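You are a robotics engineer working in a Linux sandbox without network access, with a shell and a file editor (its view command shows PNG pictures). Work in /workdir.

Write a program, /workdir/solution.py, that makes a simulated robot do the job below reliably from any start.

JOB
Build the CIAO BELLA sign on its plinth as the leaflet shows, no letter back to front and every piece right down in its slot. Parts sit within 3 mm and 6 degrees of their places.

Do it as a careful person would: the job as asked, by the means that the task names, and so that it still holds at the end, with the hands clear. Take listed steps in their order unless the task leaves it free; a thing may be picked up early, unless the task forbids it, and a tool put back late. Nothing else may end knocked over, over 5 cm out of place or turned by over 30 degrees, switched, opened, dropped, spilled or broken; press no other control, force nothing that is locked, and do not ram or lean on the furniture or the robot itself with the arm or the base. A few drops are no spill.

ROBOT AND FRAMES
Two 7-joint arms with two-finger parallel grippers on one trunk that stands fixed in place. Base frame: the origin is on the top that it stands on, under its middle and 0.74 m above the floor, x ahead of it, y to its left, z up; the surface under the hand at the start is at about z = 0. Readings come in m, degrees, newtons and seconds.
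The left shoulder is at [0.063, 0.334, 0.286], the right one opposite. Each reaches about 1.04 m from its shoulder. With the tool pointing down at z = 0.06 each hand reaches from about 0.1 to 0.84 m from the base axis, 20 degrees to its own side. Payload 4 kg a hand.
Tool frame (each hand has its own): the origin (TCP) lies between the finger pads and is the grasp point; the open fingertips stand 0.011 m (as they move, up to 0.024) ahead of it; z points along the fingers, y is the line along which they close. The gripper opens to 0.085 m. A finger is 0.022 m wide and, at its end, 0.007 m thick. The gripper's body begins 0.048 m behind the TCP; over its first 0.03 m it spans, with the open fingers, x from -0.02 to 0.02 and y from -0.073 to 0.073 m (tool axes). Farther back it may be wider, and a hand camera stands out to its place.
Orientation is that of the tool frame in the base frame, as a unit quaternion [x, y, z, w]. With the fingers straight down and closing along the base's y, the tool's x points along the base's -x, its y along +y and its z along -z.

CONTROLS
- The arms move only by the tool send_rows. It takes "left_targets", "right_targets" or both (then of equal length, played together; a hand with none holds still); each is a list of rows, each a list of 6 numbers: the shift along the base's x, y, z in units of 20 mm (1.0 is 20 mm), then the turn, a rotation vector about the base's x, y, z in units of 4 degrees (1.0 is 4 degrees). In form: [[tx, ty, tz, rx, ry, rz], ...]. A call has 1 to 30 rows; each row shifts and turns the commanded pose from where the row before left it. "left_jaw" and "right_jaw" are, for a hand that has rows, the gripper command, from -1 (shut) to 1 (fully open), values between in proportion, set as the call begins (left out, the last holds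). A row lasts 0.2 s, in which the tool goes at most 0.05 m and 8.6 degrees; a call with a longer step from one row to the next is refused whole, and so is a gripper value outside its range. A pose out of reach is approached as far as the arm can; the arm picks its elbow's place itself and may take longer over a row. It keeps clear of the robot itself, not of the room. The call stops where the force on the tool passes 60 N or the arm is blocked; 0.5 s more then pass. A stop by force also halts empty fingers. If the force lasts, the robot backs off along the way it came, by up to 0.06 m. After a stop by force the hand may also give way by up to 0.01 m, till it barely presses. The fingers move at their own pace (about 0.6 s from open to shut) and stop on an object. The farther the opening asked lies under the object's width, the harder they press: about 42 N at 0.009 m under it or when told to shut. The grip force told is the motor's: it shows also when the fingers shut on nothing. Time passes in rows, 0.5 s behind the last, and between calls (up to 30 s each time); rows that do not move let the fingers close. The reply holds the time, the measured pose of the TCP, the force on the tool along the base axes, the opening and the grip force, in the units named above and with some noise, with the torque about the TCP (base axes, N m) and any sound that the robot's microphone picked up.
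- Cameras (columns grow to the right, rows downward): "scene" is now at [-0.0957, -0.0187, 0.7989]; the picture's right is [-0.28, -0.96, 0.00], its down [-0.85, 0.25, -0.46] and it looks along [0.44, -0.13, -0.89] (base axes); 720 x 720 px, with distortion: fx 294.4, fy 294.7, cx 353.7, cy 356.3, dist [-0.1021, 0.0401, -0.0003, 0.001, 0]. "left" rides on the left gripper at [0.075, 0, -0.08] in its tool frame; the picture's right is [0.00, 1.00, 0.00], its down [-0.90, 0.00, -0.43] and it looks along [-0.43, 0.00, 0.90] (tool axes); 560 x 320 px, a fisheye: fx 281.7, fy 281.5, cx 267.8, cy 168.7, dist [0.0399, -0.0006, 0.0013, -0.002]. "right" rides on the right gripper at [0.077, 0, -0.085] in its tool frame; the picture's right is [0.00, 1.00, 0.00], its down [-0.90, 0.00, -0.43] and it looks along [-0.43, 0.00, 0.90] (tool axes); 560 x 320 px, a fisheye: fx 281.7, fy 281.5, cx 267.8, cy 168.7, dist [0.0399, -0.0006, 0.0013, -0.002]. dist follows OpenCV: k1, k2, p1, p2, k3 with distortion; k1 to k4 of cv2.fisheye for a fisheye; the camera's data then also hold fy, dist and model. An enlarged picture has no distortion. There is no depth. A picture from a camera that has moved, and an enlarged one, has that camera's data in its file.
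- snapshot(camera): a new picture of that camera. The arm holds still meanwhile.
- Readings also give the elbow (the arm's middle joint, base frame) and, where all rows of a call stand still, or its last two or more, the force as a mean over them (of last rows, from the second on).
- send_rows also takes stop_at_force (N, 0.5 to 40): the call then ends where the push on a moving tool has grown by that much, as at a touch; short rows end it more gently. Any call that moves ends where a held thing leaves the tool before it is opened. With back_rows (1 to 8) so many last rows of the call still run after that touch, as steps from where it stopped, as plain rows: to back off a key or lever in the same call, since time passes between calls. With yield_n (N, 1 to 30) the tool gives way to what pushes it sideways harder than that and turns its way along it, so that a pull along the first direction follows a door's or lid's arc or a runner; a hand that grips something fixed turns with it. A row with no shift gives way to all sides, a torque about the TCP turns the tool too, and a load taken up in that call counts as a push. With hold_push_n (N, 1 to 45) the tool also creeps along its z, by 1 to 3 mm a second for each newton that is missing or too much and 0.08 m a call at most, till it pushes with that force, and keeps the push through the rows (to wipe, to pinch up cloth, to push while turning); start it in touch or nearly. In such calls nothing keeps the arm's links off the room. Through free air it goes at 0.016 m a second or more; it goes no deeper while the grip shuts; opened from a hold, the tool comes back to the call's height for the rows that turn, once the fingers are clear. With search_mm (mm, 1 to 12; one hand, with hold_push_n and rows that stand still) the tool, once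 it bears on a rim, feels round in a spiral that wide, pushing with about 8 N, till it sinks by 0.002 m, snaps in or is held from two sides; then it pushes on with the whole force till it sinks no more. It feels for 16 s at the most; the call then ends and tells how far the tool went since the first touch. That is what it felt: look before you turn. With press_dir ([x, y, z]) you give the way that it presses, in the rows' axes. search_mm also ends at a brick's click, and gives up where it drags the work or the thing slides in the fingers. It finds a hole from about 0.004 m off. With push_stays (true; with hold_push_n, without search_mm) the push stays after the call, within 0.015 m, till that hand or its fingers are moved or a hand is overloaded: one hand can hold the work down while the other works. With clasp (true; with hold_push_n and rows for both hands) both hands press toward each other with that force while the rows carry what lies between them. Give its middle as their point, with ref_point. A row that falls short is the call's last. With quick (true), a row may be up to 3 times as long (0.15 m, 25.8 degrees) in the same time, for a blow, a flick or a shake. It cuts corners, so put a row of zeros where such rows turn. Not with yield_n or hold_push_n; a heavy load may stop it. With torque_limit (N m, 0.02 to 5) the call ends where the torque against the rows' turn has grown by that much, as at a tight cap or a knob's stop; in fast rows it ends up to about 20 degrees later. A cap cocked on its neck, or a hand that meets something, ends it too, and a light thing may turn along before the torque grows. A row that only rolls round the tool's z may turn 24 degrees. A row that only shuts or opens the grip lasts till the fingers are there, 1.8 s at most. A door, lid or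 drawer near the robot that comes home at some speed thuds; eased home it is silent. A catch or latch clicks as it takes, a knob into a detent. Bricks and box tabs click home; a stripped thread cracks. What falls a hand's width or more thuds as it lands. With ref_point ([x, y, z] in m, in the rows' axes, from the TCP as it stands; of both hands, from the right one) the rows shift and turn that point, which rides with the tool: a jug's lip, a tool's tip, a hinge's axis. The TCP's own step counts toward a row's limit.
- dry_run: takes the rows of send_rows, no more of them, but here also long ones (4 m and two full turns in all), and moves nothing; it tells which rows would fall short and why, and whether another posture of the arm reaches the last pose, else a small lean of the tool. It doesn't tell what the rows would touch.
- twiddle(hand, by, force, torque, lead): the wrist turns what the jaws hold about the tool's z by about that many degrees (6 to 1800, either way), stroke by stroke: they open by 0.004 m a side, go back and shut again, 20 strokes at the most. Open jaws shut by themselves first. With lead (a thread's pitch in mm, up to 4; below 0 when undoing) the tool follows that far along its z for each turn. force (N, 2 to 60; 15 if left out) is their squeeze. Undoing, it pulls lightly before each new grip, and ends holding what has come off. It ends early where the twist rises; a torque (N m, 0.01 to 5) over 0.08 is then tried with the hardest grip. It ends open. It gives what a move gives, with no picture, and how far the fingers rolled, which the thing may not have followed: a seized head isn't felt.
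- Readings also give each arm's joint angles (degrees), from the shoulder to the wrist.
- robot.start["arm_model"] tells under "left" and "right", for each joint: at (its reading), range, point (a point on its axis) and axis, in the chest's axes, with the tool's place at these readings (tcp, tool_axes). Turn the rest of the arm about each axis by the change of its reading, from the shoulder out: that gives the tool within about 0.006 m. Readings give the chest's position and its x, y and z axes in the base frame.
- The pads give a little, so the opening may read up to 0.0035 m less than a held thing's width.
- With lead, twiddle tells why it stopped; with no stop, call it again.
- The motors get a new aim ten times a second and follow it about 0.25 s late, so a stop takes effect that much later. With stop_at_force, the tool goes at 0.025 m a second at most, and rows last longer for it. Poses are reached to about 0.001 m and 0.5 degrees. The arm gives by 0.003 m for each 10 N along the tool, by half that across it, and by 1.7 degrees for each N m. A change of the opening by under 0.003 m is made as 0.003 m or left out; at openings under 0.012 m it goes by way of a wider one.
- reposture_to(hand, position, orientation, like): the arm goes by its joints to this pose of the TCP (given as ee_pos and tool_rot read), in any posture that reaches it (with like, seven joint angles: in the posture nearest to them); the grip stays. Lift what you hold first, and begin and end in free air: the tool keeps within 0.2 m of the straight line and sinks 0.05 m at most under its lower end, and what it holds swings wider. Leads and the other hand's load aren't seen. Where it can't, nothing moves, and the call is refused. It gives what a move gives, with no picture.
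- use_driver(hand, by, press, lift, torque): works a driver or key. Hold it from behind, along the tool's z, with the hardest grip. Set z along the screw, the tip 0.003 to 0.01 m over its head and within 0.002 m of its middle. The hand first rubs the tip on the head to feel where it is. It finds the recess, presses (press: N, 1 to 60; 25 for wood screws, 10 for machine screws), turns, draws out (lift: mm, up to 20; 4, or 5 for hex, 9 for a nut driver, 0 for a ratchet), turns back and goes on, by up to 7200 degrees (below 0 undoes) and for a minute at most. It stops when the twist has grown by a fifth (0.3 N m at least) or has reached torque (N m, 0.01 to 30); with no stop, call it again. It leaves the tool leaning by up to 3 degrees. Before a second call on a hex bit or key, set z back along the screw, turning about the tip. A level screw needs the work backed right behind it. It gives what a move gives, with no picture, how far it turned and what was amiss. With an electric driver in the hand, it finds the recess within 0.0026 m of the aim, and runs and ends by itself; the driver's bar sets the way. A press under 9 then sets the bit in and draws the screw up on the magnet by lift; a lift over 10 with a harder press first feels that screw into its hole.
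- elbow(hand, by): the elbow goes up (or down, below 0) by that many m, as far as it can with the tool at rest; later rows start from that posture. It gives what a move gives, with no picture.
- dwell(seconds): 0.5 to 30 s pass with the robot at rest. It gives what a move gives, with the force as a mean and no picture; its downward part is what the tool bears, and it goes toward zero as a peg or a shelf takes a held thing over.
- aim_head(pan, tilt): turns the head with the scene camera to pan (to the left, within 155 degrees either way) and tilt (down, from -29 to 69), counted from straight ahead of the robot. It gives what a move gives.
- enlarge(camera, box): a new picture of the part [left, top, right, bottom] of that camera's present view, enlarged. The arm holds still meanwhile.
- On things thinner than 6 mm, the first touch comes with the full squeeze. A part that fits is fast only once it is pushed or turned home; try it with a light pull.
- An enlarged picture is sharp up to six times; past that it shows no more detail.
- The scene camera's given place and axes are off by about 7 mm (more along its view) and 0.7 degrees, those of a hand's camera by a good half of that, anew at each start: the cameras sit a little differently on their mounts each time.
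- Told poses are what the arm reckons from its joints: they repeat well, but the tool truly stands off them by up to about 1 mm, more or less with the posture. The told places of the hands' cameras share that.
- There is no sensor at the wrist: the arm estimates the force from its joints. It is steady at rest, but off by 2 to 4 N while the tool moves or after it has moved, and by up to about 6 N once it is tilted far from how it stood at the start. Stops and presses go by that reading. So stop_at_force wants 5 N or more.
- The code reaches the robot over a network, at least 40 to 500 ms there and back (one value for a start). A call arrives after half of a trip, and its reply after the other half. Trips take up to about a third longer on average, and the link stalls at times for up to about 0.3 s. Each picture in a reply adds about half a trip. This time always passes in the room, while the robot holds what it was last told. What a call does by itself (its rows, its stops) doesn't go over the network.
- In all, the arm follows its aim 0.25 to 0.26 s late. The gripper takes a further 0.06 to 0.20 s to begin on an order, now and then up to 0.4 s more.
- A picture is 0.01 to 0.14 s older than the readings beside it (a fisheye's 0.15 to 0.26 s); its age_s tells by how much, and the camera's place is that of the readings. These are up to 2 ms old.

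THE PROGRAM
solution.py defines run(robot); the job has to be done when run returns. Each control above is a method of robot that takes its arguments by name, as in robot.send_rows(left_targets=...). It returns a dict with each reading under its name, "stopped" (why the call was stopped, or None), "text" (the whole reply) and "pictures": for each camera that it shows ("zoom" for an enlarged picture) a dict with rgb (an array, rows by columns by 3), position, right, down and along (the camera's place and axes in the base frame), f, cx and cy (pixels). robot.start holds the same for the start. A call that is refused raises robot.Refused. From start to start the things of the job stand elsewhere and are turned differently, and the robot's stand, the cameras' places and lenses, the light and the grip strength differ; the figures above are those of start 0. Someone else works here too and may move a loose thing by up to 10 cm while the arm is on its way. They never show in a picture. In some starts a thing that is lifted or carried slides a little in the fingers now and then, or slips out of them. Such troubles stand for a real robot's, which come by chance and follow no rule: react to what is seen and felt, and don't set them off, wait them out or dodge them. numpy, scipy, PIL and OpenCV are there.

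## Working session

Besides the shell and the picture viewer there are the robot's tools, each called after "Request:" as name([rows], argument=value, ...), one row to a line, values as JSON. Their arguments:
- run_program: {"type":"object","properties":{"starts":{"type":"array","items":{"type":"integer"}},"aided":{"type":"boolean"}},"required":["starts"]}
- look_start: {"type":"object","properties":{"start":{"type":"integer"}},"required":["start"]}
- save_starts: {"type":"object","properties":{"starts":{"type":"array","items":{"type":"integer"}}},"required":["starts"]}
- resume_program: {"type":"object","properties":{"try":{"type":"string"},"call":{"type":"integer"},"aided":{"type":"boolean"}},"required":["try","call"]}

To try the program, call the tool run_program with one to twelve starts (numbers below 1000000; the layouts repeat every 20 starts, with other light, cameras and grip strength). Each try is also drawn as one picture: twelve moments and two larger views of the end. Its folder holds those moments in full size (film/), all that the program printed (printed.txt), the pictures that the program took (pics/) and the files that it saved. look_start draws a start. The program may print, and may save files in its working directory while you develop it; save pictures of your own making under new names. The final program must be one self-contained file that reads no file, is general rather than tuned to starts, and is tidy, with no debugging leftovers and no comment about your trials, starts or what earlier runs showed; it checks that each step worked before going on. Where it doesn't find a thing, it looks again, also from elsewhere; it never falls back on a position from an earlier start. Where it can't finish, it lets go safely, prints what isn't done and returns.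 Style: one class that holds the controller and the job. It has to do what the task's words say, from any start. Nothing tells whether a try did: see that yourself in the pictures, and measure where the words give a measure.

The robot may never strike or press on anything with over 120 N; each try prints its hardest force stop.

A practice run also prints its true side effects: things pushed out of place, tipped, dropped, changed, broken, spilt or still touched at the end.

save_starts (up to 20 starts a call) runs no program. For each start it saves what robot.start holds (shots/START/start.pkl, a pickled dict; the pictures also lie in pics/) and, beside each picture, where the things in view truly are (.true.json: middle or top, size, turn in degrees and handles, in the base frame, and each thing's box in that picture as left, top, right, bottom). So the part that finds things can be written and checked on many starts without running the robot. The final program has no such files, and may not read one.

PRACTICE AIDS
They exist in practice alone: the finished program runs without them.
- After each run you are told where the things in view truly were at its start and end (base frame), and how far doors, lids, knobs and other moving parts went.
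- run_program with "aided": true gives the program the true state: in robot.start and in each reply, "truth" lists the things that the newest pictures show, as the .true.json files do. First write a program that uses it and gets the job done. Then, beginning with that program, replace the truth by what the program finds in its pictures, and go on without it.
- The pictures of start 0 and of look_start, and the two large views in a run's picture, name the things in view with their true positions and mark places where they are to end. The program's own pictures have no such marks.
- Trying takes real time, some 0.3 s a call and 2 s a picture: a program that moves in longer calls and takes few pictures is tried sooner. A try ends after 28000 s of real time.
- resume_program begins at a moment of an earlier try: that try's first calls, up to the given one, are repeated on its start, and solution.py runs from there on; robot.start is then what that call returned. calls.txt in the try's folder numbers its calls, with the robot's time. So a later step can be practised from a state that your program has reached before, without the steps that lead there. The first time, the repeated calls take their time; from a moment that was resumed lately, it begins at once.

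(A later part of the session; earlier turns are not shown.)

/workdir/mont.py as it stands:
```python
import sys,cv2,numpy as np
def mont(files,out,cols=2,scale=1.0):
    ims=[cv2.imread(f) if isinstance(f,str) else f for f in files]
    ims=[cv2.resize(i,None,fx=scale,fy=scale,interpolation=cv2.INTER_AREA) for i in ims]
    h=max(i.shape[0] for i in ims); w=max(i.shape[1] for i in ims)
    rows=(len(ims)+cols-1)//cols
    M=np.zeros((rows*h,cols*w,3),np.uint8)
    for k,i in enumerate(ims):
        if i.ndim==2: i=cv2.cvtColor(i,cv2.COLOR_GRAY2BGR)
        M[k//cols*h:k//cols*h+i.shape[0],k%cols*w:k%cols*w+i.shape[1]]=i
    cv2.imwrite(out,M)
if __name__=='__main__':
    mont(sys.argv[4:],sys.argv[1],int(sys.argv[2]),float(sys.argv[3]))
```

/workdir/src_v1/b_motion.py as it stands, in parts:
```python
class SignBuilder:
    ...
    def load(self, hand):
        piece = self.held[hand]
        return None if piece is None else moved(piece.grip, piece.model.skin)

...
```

```bash
cd /workdir && cat dev/harness.py dev/off.py; cat dev/t2.py; ls dev runs shots
```

```text
# ---------------------------------------------------------------- development harness
import pickle as _pk, time as _time, os as _os, copy as _copy, functools as _ft, traceback as _tb
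np.set_printoptions(precision=3, suppress=True, linewidth=170)
_os.makedirs('dbg', exist_ok=True)
_S = SimpleNamespace(b=None, n=0, t0=_time.time(), calls=0, cpu0=_time.process_time())
def _log(*a): print('[%d %.0fs]' % (_S.calls, _S.b.state.get('clock', 0)), *a, flush=True)
def _p(pose): return '(%.1f %.1f %.1f h%.1f l%.1f)' % (*(pose[:3, 3] * 1e3), heading(pose), lean(pose))
def _pc(p): return '%s%s %s d%.2f s%.2f' % (p.kind, '' if p.sure else '?', _p(p.pose), getattr(p, 'doubt', -1), getattr(p, 'shown', -1))
class _Robot:
    def __init__(s, r): s._r = r; s.start = r.start; s.Refused = r.Refused
    def __getattr__(s, name):
        def call(**k):
            _S.calls += 1
            try: r = getattr(s._r, name)(**k)
            except s.Refused as e: _log('REFUSED', name, e); raise
            if name == 'dry_run' and 'fall short' in r['text']: _log('dry', r['text'][:260])
            if r.get('stopped'): _log('stop:', r['stopped'][:110])
            if 'truth' in r: _S.truth = r['truth']
            return r
        return call
def _dump(b, tag, **more):
    _S.n += 1
    d = {k: v for k, v in vars(b).items() if k not in ('robot', 'skins', 'models', 'lens', 'state', 'arms')}
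    d['state'] = {k: v for k, v in b.state.items() if k != 'pictures'}
    models = {id(m): s for s, m in b.models.items()}
    class P(_pk.Pickler):
        def persistent_id(s, o):
            if id(o) in models: return ('model', models[id(o)])
            if isinstance(o, np.ndarray) and o.ndim == 3 and id(o) in _S.rgb: return ('rgb', _S.rgb[id(o)][0])
            for v in _S.views:
                if o is v.grey: return ('grey', _S.rgb[id(v.rgb)][0])
    with open('dbg/%03d_%s.pkl' % (_S.n, tag), 'wb') as f: P(f).dump((d, more))
_S.rgb = {}
def _wrap(name):
    def deco(f):
        old = getattr(SignBuilder, name)
        setattr(SignBuilder, name, lambda self, *a, **k: f(self, _ft.partial(old, self, *a, **k), *a, **k))
    return deco
@_wrap('look')
def _(b, go, *a, **k):
    v = go(); v.call = _S.calls; name = 'v%03d' % _S.calls
    cv2.imwrite('dbg/%s.png' % name, v.rgb[..., ::-1].round().astype(np.uint8))
    _S.rgb[id(v.rgb)] = (name, v.rgb); _S.views = getattr(_S, 'views', [])[-11:] + [v]
    for key in [k for k in _S.rgb if not any(id(w.rgb) == k for w in _S.views)]: del _S.rgb[key]
    _dump(b, 'look%03d' % _S.calls, view=v, truth=getattr(_S, 'truth', None))
    return v
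@_wrap('recognise')
def _(b, go, view, spot, colour, *a):
    r = go(); _log('  rec', view.camera, view.call, spot, ' | '.join('%s h%.0f d%.2f' % (p.kind, heading(p.pose), p.doubt) for p in r[:3])); return r
@_wrap('identify')
def _(b, go, *a):
    go(); _log('  +', _pc(b.pieces[-1]) if b.pieces else None)
@_wrap('forget')
def _(b, go, p):
    if p is not None: _log('  forget', _pc(p))
    go()
@_wrap('anywhere')
def _(b, go, view, pairs, *a):
    r = go(); _S.any = getattr(_S, 'any', []) + ['%s %.2f' % (_p(r[0]), r[1])]; return r
@_wrap('survey')
def _(b, go):
    _S.any = []
    try: return go()
    finally: _log('survey', *_S.any)
@_wrap('calibrate')
def _(b, go):
    _log('table', b.table, 'plinth', _p(b.plinth.pose)); go()
    _log('calibrated', _p(b.plinth.pose), *['%s %s' % (c, to_twist(e.pose) * 1e3) for c, e in b.camera_error.items()])
    V = _S.views[-7:]; _log('   ', *['%s %.2f %s' % (v.camera[0], b.agreement(v, b.plinth), (to_twist(v.error.pose) * 1e3).round(1)) for v in V]); _dump(b, 'cal', views=V)
@_wrap('approach')
def _(b, go, plan):
    r = go(); _log('APPROACH', r, _pc(plan.piece), plan.hand, 'tilt %.0f w%.0f cost %.1f' % (-np.degrees(np.arcsin((plan.piece.pose @ plan.grasp.pose)[2, 0])), plan.grasp.width * 1e3, plan.cost), plan.slot or _p(plan.pose), b.joints(plan.hand).round()); return r
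@_wrap('travel')
def _(b, go, hand, goal, *a):
    r = go()
    if not r: _log('travel failed', hand, goal.round(), b.joints(hand).round(), _p(b.tool(hand)))
    return r
@_wrap('reposture')
def _(b, go, hand, goal):
    q = b.joints(hand); r = go(); _log('reposture', hand, r, q.round(), '->', goal.round()); return r
@_wrap('sight_loose')
def _(b, go, hand, piece):
    old = piece.pose
    try: go()
    finally: _log('  loose', _pc(piece), 'moved', (to_twist(inv(old) @ piece.pose)[:3] * 1e3).round(1)); _dump(b, 'loose', piece=piece, views=_S.views[-1:])
@_wrap('sight_held')
def _(b, go, hand, slot=None, *a):
    piece = b.held[hand]; old = piece.grip; pl = b.plinth.pose
    try: return go()
    finally:
        d = to_twist(inv(old) @ inv(b.tool(hand)) @ piece.pose); t = ''
        if slot:
            e = to_twist(inv(b.plinth.pose @ slot_pose(*slot)) @ piece.pose)
            t = 'in slot %s plinth moved %s agree %s' % (_p(inv(b.plinth.pose @ slot_pose(*slot)) @ piece.pose), (to_twist(inv(pl @ slot_pose(*slot)) @ b.plinth.pose @ slot_pose(*slot))[:3] * 1e3).round(1), np.round([b.agreement(v, b.plinth) for v in _S.views[-2:]], 2))
        _log('  held d%.2f slid' % getattr(piece, 'doubt', -1), (d[:3] * 1e3).round(1), np.degrees(d[3:]).round(1), t); _dump(b, 'held', piece=piece, views=_S.views[-2:], slot=slot, hand=hand)
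@_wrap('follow')
def _(b, go, hand, path, opening=None, **o):
    t = b.state['clock']; r = go()
    if o or opening == 0 or getattr(_S, 'verbose', 0): _log('  follow', o, 'off', ((b.tool(hand) - path[-1])[:3, 3] * 1e3).round(1), 'F', b.state[hand + '_ft_force'], 'w', b.opening(hand), b.state[hand + '_finger_force'], '%.1fs' % (b.state['clock'] - t))
    return r
@_wrap('settle')
def _(b, go, hand, pose):
    e = ((b.tool(hand) - pose)[:3, 3] * 1e3).round(1); go(); _log('  settle', e, ((b.tool(hand) - pose)[:3, 3] * 1e3).round(1))
def experiment(b): b.build()
def run(robot):
    b = _S.b = SignBuilder(_Robot(robot))
    try: experiment(b)
    except Exception: print(_tb.format_exc()[-900:])
    _log('real %.0f s, cpu %.0f s' % (_time.time() - _S.t0, _time.process_time() - _S.cpu0))
import sys,pickle,json,time
sys.path[:0]=['/workdir','/workdir/dev']
from sol import *
from mont import mont
np.set_printoptions(precision=3,suppress=True,linewidth=160)
class Fake:
    class Refused(Exception): pass
    def __init__(s,start): s.start=start
    def dry_run(s,**k): return {'text':'every row is in reach'}
def builder(n): return SignBuilder(Fake(pickle.load(open(f'/workdir/shots/{n%20}/start.pkl','rb'))))
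def truth(n):
    T={}
    for c in ['scene','left','right']:
        for t in json.load(open(f'/workdir/shots/{n%20}/pics/000_{c}.true.json'))['things']: T[(t['name'],tuple(t['centre']))]=t
    return list(T.values())
def kind_of(t):
    w=t['name'].split()
    return 'yellow lemon' if 'lemon' in w else f'{w[0]} {w[1].upper()}' if w[-1]=='letter' else None
def true_pieces(b,T):
    out=[]
    for t in T:
        k=kind_of(t)
        if k:
            pose=shift(*t['centre'][:2],t['foot_top_z'][0]+TAB)@turn('z',t['yaw'])
            out.append(estimate(pose,error((3,3,1),(.3,.3,3)),kind=k,colour=k.split()[0],model=b.models[k.split()[1]],slot=None,grip=None,sure=True))
    return out
def as_view(p,camera=None):
    return SimpleNamespace(camera=camera or p['cam'],told=told_pose(p),error=estimate(np.eye(4),error(.4,.06)),f=p['f'],centre=np.array([p['cx'],p['cy']]),solids=[box(np.eye(4),(5,5,5),(6,6,6))],rgb=cv2.GaussianBlur(p['rgb'].astype(np.float32),(0,0),.8),grey=np.ones(p['rgb'].shape[:2]))
def load_png(f,camera):
    p=json.load(open(f[:-4]+'.json')); p['rgb']=cv2.imread(f)[...,::-1]; return as_view(p,camera)
def overlay(b,view,things,text='',zoom=1):
    im=np.ascontiguousarray(view.rgb[...,::-1]).clip(0,255).astype(np.uint8)
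    im=cv2.resize(im,None,fx=zoom,fy=zoom,interpolation=cv2.INTER_CUBIC)
    for th in things:
        m=b.match_edges(view,th,1.2*MM)
        if not len(m.point): continue
        miss=np.sum(moved(inv(b.eye(view))@th.pose,m.point)*m.plane,axis=1)
        for u,f,e in zip(b.project(view,moved(th.pose,m.point)),m.found,miss):
            cv2.circle(im,tuple(int(v) for v in np.rint(((u+.5)*zoom-.5)*8)),10,(0,0,255) if not f else (0,255,0) if abs(e)<.3*MM+.3*m.pixel else (0,255,255),-1,cv2.LINE_AA,3)
    for i,t in enumerate(text.split('\n')): cv2.putText(im,t,(5,20+20*i),0,.6,(255,255,255),2)
    return im
def true_world(n):
    b=builder(n); T=truth(n)
    pl=[t for t in T if 'plinth' in t['name']][0]
    b.plinth=estimate(shift(*pl['centre'][:2])@turn('z',pl['yaw']),error((10,10,1),(.3,.3,3)),model=plinth_model(),colour='white')
    lf=[t for t in T if 'leaflet' in t['name']][0]
    b.leaflet=shift(*lf['centre'][:2])@turn('z',lf['yaw'])@shift(y=-.0965)
    x,y=pl['centre'][:2]
    b.table=SimpleNamespace(far=x+.457,left=y+.63,right=y-.63)
    b.pieces=true_pieces(b,T)
    b.holders=[shift(*t['centre'][:2])@turn('z',t['yaw']) for t in T if 'holder' in t['name']]
    return b

def load(f):
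    import os,re
    n=int(re.search(r'start(\d+)',f).group(1)); b=builder(n)
    class U(pickle.Unpickler):
        def persistent_load(s,pid):
            if pid[0]=='model': return b.models[pid[1]]
            rgb=cv2.imread(os.path.dirname(f)+'/'+pid[1]+'.png')[...,::-1].astype(np.float32)
            return rgb if pid[0]=='rgb' else grown((rgb.min(axis=2) > 0.7 * rgb.max(axis=2) - 6).astype(np.uint8), 1)
    d,more=U(open(f,'rb')).load(); vars(b).update(d)
    return b,SimpleNamespace(**more)
from off import *
for n in map(int,sys.argv[1:]):
    b=true_world(n); t=time.time(); out=[]
    for kind,step,index in LEAFLET_ORDER:
        for stage in range(3):
            P=b.loose(kind)
            pl=sorted((q for p in P for q in b.plans(p,(step,index))),key=lambda q:q.cost)
            if not pl: out.append(kind+' NONE'); break
            q=pl[0]; p=q.piece; tilt=np.degrees(np.arcsin(q.grasp.pose[2,0]))
            out.append('%s:%s%+d%s/%.1f'%(kind.split()[1][:2],q.hand[0],-round(tilt),'e'*int(q.grasp.width>.03),q.cost)+('' if q.slot else '>(%.2f %.2f %d)'%(*q.pose[:2,3],heading(q.pose))))
            p.slot=q.slot; p.pose=q.pose
            if q.slot: break
    print(n,'%.0fs'%(time.time()-t),' '.join(out),flush=True)
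dev:
cal1.py
col.py
d_left9.npy
e1.py
e2.py
e3.py
harness.py
lib.py
off.py
rect.py
rect2.py
sol.py
t1.py
t2.py
t3.py
t4.py
t5.py
t6.py
t7.py
t8.py
t9.py
v.py
v_cal.py
x_push.py
x_survey.py

runs:
002_start1
003_start1
004_start6
005_start9
006_start9
007_start29
007_start9
008_start0
008_start6
009_start0
009_start6
010_start2
010_start9
011_start9

shots:
0
1
10
11
12
13
14
15
16
17
18
19
2
3
4
5
6
7
8
9
```

View /workdir/start0/pics/000_scene.png

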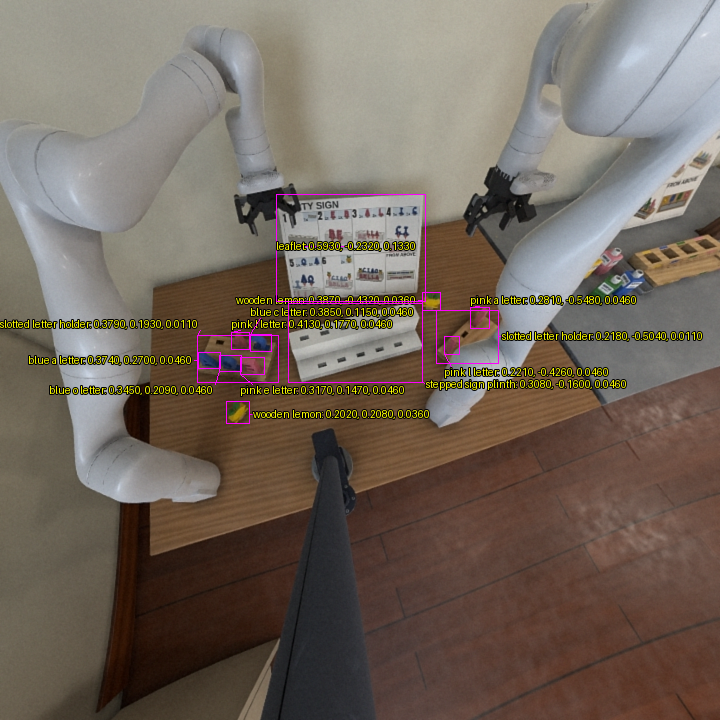

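```bash
cd /workdir && ls runs/010_start2 runs/010_start9 | head -40; grep -n "APPROACH\|Setback\|stop:" runs/010_start9/printed.txt | cut -c1-190 | head -70; cat dev/v.py mont.py
```

```text
runs/010_start2:
calls.txt
dbg
film
film.png
pics
printed.txt
solution.py

runs/010_start9:
calls.txt
dbg
film
film.png
pics
printed.txt
solution.py
36:[54 120s] APPROACH True pink B (315.3 -385.5 19.7 h-86.1 l0.3) d0.04 s1.00 right tilt 0 w16 cost 1.4 ('low', 0) [-20.  10. -11. 133.   4.  37. 100.]
45:[71 142s] stop: stopped in row 6 (right hand): the force on the tool changed by as much as was asked; the commanded pose now l
52:[84 171s] APPROACH True pink E (305.8 219.2 19.0 h88.9 l0.1) d0.11 s1.00 right tilt -0 w16 cost 1.1 ('low', 1) [65. 47. -1. 66.  1. 67. 22.]
61:[104 199s] stop: stopped in row 6 (right hand): the force on the tool changed by as much as was asked; the commanded pose now l
67:[116 224s] APPROACH True pink L (384.6 -311.8 20.6 h-87.1 l0.3) d0.12 s1.00 right tilt -0 w16 cost 0.7 ('low', 2) [ -10.   18.  -19.  122.    9.   41. -102.]
76:[136 248s] stop: stopped in row 6 (right hand): the force on the tool changed by as much as was asked; the commanded pose now l
82:[148 272s] APPROACH True pink L (382.5 284.3 19.2 h88.6 l0.3) d0.08 s1.00 left tilt -0 w16 cost 0.8 ('low', 3) [ 19.  17.  10. 123.  -4.  40. -94.]
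91:[165 297s] stop: stopped in row 6 (left hand): the force on the tool changed by as much as was asked; the commanded pose now li
97:[177 322s] APPROACH True pink A (395.8 -449.3 18.7 h93.6 l0.3) d0.05 s1.00 right tilt -0 w16 cost 1.2 ('low', 4) [-22.  20.  -3. 118.   2.  42. -69.]
105:[196 345s] stop: stopped in row 6 (right hand): the force on the tool changed by as much as was asked; the commanded pose now l
111:[208 366s] APPROACH True blue C (379.8 216.1 20.0 h87.6 l0.2) d0.11 s1.00 left tilt -0 w16 cost 0.7 ('high', 1) [  10.   19.  -13.  120.    7.   42. -116.]
120:[225 391s] stop: stopped in row 3 (left hand): the force on the tool changed by as much as was asked; the commanded pose now li
128:[242 423s] stop: stopped in row 2 (left hand): the force on the tool changed by as much as was asked; the commanded pose now li
135:[256 452s] stop: stopped in row 3 (left hand): the force on the tool changed by as much as was asked; the commanded pose now li
139:Setback: the blue C does not go into its slot.
203:Setback: no blue C is in sight.
257:Setback: no blue C is in sight.
272:[398 764s] stop: stopped in row 4 (left hand): the held thing left the tool; the commanded pose is now the measured one
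281:Setback: no hand can get at the blue C.
285:Setback: no hand can get at the blue C.
288:[431 844s] APPROACH True blue I (312.4 -318.6 16.7 h94.4 l0.2) d0.10 s1.00 right tilt -0 w16 cost 1.5 ('high', 2) [  3.   9.   1. 135.  -1.  35. -87.]
296:[450 865s] stop: stopped in row 6 (right hand): the force on the tool changed by as much as was asked; the commanded pose now l
302:[463 894s] APPROACH True blue A (311.5 356.7 17.2 h88.3 l0.4) d0.07 s1.00 left tilt 0 w16 cost 1.6 ('high', 3) [-11.   9.  -5. 135.   2.  35.  96.]
317:[496 951s] APPROACH True blue O (307.2 287.0 20.6 h88.1 l0.3) d0.09 s1.00 right tilt -0 w16 cost 1.0 ('high', 4) [68. 58. -1. 43.  1. 80. 20.]
325:[515 972s] stop: stopped in row 4 (right hand): the force on the tool changed by as much as was asked; the commanded pose now l
332:[524 1004s] APPROACH False yellow lemon (113.9 142.2 15.5 h148.1 l0.1) d0.12 s1.00 right tilt 0 w16 cost 1.0 ('high', 0) [-27.  -1.  38.  99.   1.  82.  57.]
333:[527 1014s] APPROACH True yellow lemon (516.8 -519.7 15.3 h33.3 l0.0) d0.16 s1.00 right tilt 0 w16 cost 1.0 ('high', 0) [-13.  37.  15.  93. -12.  52.  66.]
347:[552 1052s] APPROACH False yellow lemon (113.9 142.2 15.5 h148.1 l0.1) d0.12 s1.00 right tilt 0 w16 cost 0.8 ('high', 5) [-45.  -1.  20.  99.   0.  82.  28.]
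348:[555 1066s] APPROACH True yellow lemon (113.9 142.2 15.5 h148.1 l0.1) d0.12 s1.00 right tilt -0 w16 cost 0.8 ('high', 5) [  72.   36.  -17.   96.   13.   50. -127.]
356:[574 1089s] stop: stopped in row 3 (right hand): the force on the tool changed by as much as was asked; the commanded pose now l
358:[575 1090s] stop: stopped in row 3 (right hand): it sank and bears again, or is held from two sides; the commanded pose is now t
# v.py RUNDIR n1 n2 ... : overlays of the dumps with those numbers (or call=N: first dumps after that call)
from off import *
import glob,re
d=sys.argv[1]; ims=[]; fs=sorted(glob.glob(d+'/dbg/*.pkl'))
def after(c):
    i=[k for k,f in enumerate(fs) if 'look' in f and int(re.search(r'look(\d+)',f).group(1))<=c][-1]
    return fs[i+1] if i+1<len(fs) and 'look' not in fs[i+1] else fs[i]
for a in sys.argv[2:]:
    f=after(int(a)); b,m=load(f)
    for v in getattr(m,'views',None) or [m.view]:
        th=[m.piece,b.plinth] if hasattr(m,'piece') else b.pieces+[b.plinth]
        ims.append(cv2.resize(overlay(b,v,th,'%s %s'%(v.camera,v.call)),(640,640)))
mont(ims,'pics/a.png',min(len(ims),3 if len(ims)>4 else 2),1 if len(ims)<=4 else .85)
import sys,cv2,numpy as np
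def mont(files,out,cols=2,scale=1.0):
    ims=[cv2.imread(f) if isinstance(f,str) else f for f in files]
    ims=[cv2.resize(i,None,fx=scale,fy=scale,interpolation=cv2.INTER_AREA) for i in ims]
    h=max(i.shape[0] for i in ims); w=max(i.shape[1] for i in ims)
    rows=(len(ims)+cols-1)//cols
    M=np.zeros((rows*h,cols*w,3),np.uint8)
    for k,i in enumerate(ims):
        if i.ndim==2: i=cv2.cvtColor(i,cv2.COLOR_GRAY2BGR)
        M[k//cols*h:k//cols*h+i.shape[0],k%cols*w:k%cols*w+i.shape[1]]=i
    cv2.imwrite(out,M)
if __name__=='__main__':
    mont(sys.argv[4:],sys.argv[1],int(sys.argv[2]),float(sys.argv[3]))
```

```bash
cd /workdir && sed -n 36,135p runs/010_start9/printed.txt | grep "loose\|held" | cut -c1-175 | head -44; cd dev && cp ../src_v1/a_geom.py /tmp/a1.py; python3 - <<'E'
import json,collections
Y=collections.defaultdict(list)
for n in range(20):
    T={}
    for c in ['scene','left','right']:
        for t in json.load(open(f'/workdir/shots/{n}/pics/000_{c}.true.json'))['things']: T[(t['name'],tuple(t['centre']))]=t
    for t in T.values(): Y[t['name']].append(round(t.get('yaw',0)))
for k,v in Y.items(): print(k,v[:24])
E
```

```text
[55 120s]   loose pink B (315.3 -384.8 20.7 h-85.8 l0.2) d0.06 s1.00 moved [-0.7  0.   1. ]
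[58 125s]   loose pink B (315.4 -384.5 21.6 h-85.8 l0.3) d0.02 s1.00 moved [-0.3  0.1  0.9]
[66 137s]   held d0.08 slid [0.2 0.5 0.4] [ 0.   0.  -0.1] in slot (-0.0 0.0 96.4 h0.1 l0.1) plinth moved [0.5 0.3 0.1] agree [0.98 1.  ]
[69 139s]   held d0.08 slid [0.2 0.2 0.9] [-0.1 -0.3 -0. ] in slot (-0.1 -0.3 46.3 h0.1 l0.3) plinth moved [0.1 0.3 0.1] agree [0.98 1.  ]
[74 145s]   held d0.05 slid [-0.2 -0.2 -1.1] [ 0.  -0.1  0. ] in slot (-0.1 0.1 -0.0 h-0.4 l0.2) plinth moved [-0.1 -0.2 -0.4] agree [1.   0.92]
[85 171s]   loose pink E (304.4 218.1 21.0 h88.0 l0.1) d0.04 s1.00 moved [-1.2  1.4  2. ]
[88 176s]   loose pink E (304.5 218.4 21.4 h87.9 l0.1) d0.08 s1.00 moved [ 0.3 -0.1  0.4]
[96 191s]   held d0.09 slid [0.1 0.3 0.9] [ 0.2  0.4 -0. ] in slot (-0.4 0.1 96.7 h-0.1 l0.5) plinth moved [ 0.5 -0.2  0.5] agree [0.97 0.96]
[99 194s]   held d0.08 slid [-0.7 -0.3 -0.3] [-0.1 -0.  -0. ] in slot (0.6 0.3 45.7 h0.2 l0.4) plinth moved [-0.5 -0.1 -0.1] agree [1.   0.93]
[107 202s]   held d0.07 slid [-0.6  0.3 -1.6] [ 0.  -0.2 -0. ] in slot (0.1 0.1 -0.1 h-0.3 l0.1) plinth moved [-0.5 -0.1 -1.1] agree [0.94 0.86]
[117 224s]   loose pink L (384.7 -311.5 21.3 h-86.2 l0.3) d0.02 s1.00 moved [-0.3  0.1  0.7]
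[120 229s]   loose pink L (384.7 -311.6 21.7 h-86.0 l0.4) d0.03 s1.00 moved [0.1 0.  0.4]
[128 240s]   held d0.02 slid [-2.7 -0.  -3.2] [-0.   3.7 -0.1] in slot (-3.4 0.2 92.0 h0.0 l3.4) plinth moved [ 0.7 -0.   0.9] agree [0.99 0.89]
[131 242s]   held d0.04 slid [ 0.2 -0.   0.8] [-0.   0.6  0. ] in slot (-0.3 0.1 46.4 h-0.2 l0.9) plinth moved [0.1 0.1 0.2] agree [1.   0.83]
[139 251s]   held d0.04 slid [-0.9 -0.1 -0.4] [-0.1 -0.1  0. ] in slot (-0.1 0.1 1.0 h-0.0 l0.3) plinth moved [-0.7 -0.1 -0.5] agree [1.   0.71]
[149 272s]   loose pink L (379.9 283.6 21.4 h88.5 l0.4) d0.04 s0.87 moved [-0.8  2.6  2.2]
[152 277s]   loose pink L (380.6 283.7 21.5 h87.7 l0.4) d0.03 s0.71 moved [ 0.2 -0.7  0.2]
[160 292s]   held d0.05 slid [-0.7  0.2  0.1] [-0.1  0.4  0. ] in slot (0.2 0.1 96.1 h-0.1 l0.3) plinth moved [-0.9  0.3  0.1] agree [1.   0.89]
[163 294s]   held d0.05 slid [-0.1  0.2  1.3] [-0.1  0.7  0. ] in slot (-0.8 -0.6 46.4 h-0.1 l1.1) plinth moved [0.1 0.1 0.6] agree [0.89 0.76]
[168 300s]   held d0.10 slid [-0.2  0.2 -1.6] [-0.  -0.4 -0.1] in slot (0.2 0.1 -0.2 h0.0 l0.4) plinth moved [-0.2  0.2 -0.5] agree [0.91 0.64]
[178 322s]   loose pink A (394.1 -446.8 20.8 h93.1 l0.3) d0.06 s1.00 moved [2.6 1.5 2.1]
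[181 327s]   loose pink A (394.6 -446.8 20.8 h93.0 l0.3) d0.06 s1.00 moved [-0.  -0.4  0. ]
[188 336s]   held d0.12 slid [-0.7  0.   2.1] [ 0.1 -1.1  0.2] in slot (-1.9 0.3 98.4 h-179.8 l1.1) plinth moved [ 1.8 -0.3  0.1] agree [0.94 0.8 ]
[191 339s]   held d0.10 slid [ 0.8 -0.3  0.6] [ 0.  -0.3  0.1] in slot (-0.4 0.5 46.3 h-179.7 l0.2) plinth moved [-0.3  0.1  0.2] agree [0.95 0.77]
[199 348s]   held d0.11 slid [0.7 0.4 0.2] [ 0.1 -0.9 -0. ] in slot (-0.1 -0.4 1.5 h-179.9 l0.8) plinth moved [-0.1 -0.3 -0.1] agree [1.   0.68]
[209 366s]   loose blue C (377.5 214.8 20.1 h88.0 l0.2) d0.12 s1.00 moved [-1.4  2.2  0. ]
[212 371s]   loose blue C (377.6 214.9 21.1 h87.8 l0.3) d0.20 s1.00 moved [ 0.1 -0.1  1. ]
[220 386s]   held d0.34 slid [ -9.4  -0.7 -10.9] [-0.6 12.4 -0. ] in slot (-8.5 -0.5 84.2 h-0.0 l12.4) plinth moved [-1.  -0.1  0.6] agree [0.73 1.  ]
[223 388s]   held d0.32 slid [-0.5 -0.1 -0.1] [-0.3  0.1  0.1] in slot (0.7 -0.7 45.9 h0.1 l0.6) plinth moved [-0.9 -0.1 -0.1] agree [1.   0.98]
[228 410s]   held d0.34 slid [0.9 0.5 2.4] [ 0.5 -2.6  0. ] in slot (-0.8 -0.1 15.0 h-1.2 l3.1) plinth moved [ 0.7  0.2 -0.5] agree [0.98 0.75]
[231 412s]   held d0.36 slid [ 0.1  0.2 -0.7] [ 0.2 -0.2  0. ] in slot (-1.7 -1.7 57.2 h-0.2 l2.7) plinth moved [-0.1 -0.1 -0.3] agree [0.77 0.94]
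[234 415s]   held d0.34 slid [-0.7 -0.2  1.4] [ 0.1  0.9 -0. ] in slot (-0.6 -0.6 44.0 h0.7 l0.9) plinth moved [-0.1 -0.2  0.5] agree [1.   0.98]
[237 417s]   held d0.32 slid [0.3 0.6 0.1] [ 0.1 -0.1  0.1] in slot (-0.2 -1.0 44.2 h0.4 l0.1) plinth moved [ 0.3  0.4 -0.2] agree [0.98 0.98]
[245 441s]   held d0.29 slid [1.1 0.4 2.6] [ 0.3 -2.7  0.1] in slot (0.7 -0.6 15.7 h1.3 l3.1) plinth moved [-0.2  0.3 -0.3] agree [1.   0.78]
[248 444s]   held d0.30 slid [-1.  -0.1  0. ] [0.1 0.6 0. ] in slot (-0.6 -3.0 57.3 h0.3 l1.9) plinth moved [-0.  -0.3  0.2] agree [1.   0.99]
[251 446s]   held d0.30 slid [ 0.1 -0.3  0.7] [0.  0.4 0. ] in slot (-1.2 0.1 46.0 h-0.2 l0.5) plinth moved [ 0.2 -0.1  0.2] agree [1.   0.98]
pink b letter [-64, -101, -75, -77, -94, -103, -74, -87, -66, -86, -85, -88, -78, -83, -85, -98, -81, -98, -84, -105]
pink e letter [65, 98, 70, 91, 80, 73, 75, 89, 79, 88, 61, 113, 93, 86, 83, 83, 114, 74, 79, 72]
pink l letter [-64, 65, -101, 98, -75, 70, -77, 91, -94, 80, -103, 73, -74, 75, -87, 89, -66, 79, -86, 88, -85, 61, -88, 113]
pink a letter [-64, -101, -75, -77, -94, -103, -74, -87, -66, -86, -85, -88, -78, -83, -85, -98, -81, -98, -84, -105]
wooden lemon [-114, -50, -147, -108, 100, -26, -138, 106, -102, 156, -140, 141, -169, -20, -176, 70, -132, 108, -147, -32, -15, 166, -26, -168]
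blue c letter [65, 98, 70, 91, 80, 73, 75, 89, 79, 88, 61, 113, 93, 86, 83, 83, 114, 74, 79, 72]
blue i letter [-64, -101, -75, -77, -94, -103, -74, -87, -66, -86, -85, -88, -78, -83, -85, -98, -81, -98, -84, -105]
blue a letter [-115, -82, -110, -89, -100, -107, -105, -91, -101, -92, -119, -67, -87, -94, -97, -97, -66, -106, -101, -108]
blue o letter [-115, -82, -110, -89, -100, -107, -105, -91, -101, -92, -119, -67, -87, -94, -97, -97, -66, -106, -101, -108]
leaflet [-102, -89, -78, -95, -99, -98, -85, -88, -94, -97, -93, -89, -97, -81, -97, -82, -91, -96, -89, -81]
slotted letter holder [-64, -115, -82, -101, -75, -110, -77, -89, -94, -107, -103, -74, -105, -87, -101, -66, -86, -92, -85, -88, -87, -94, -83, -85]
stepped sign plinth [-90, -90, -90, -90, -90, -90, -90, -90, -90, -90, -90, -90, -90, -90, -90, -90, -90, -90, -90, -90]
```

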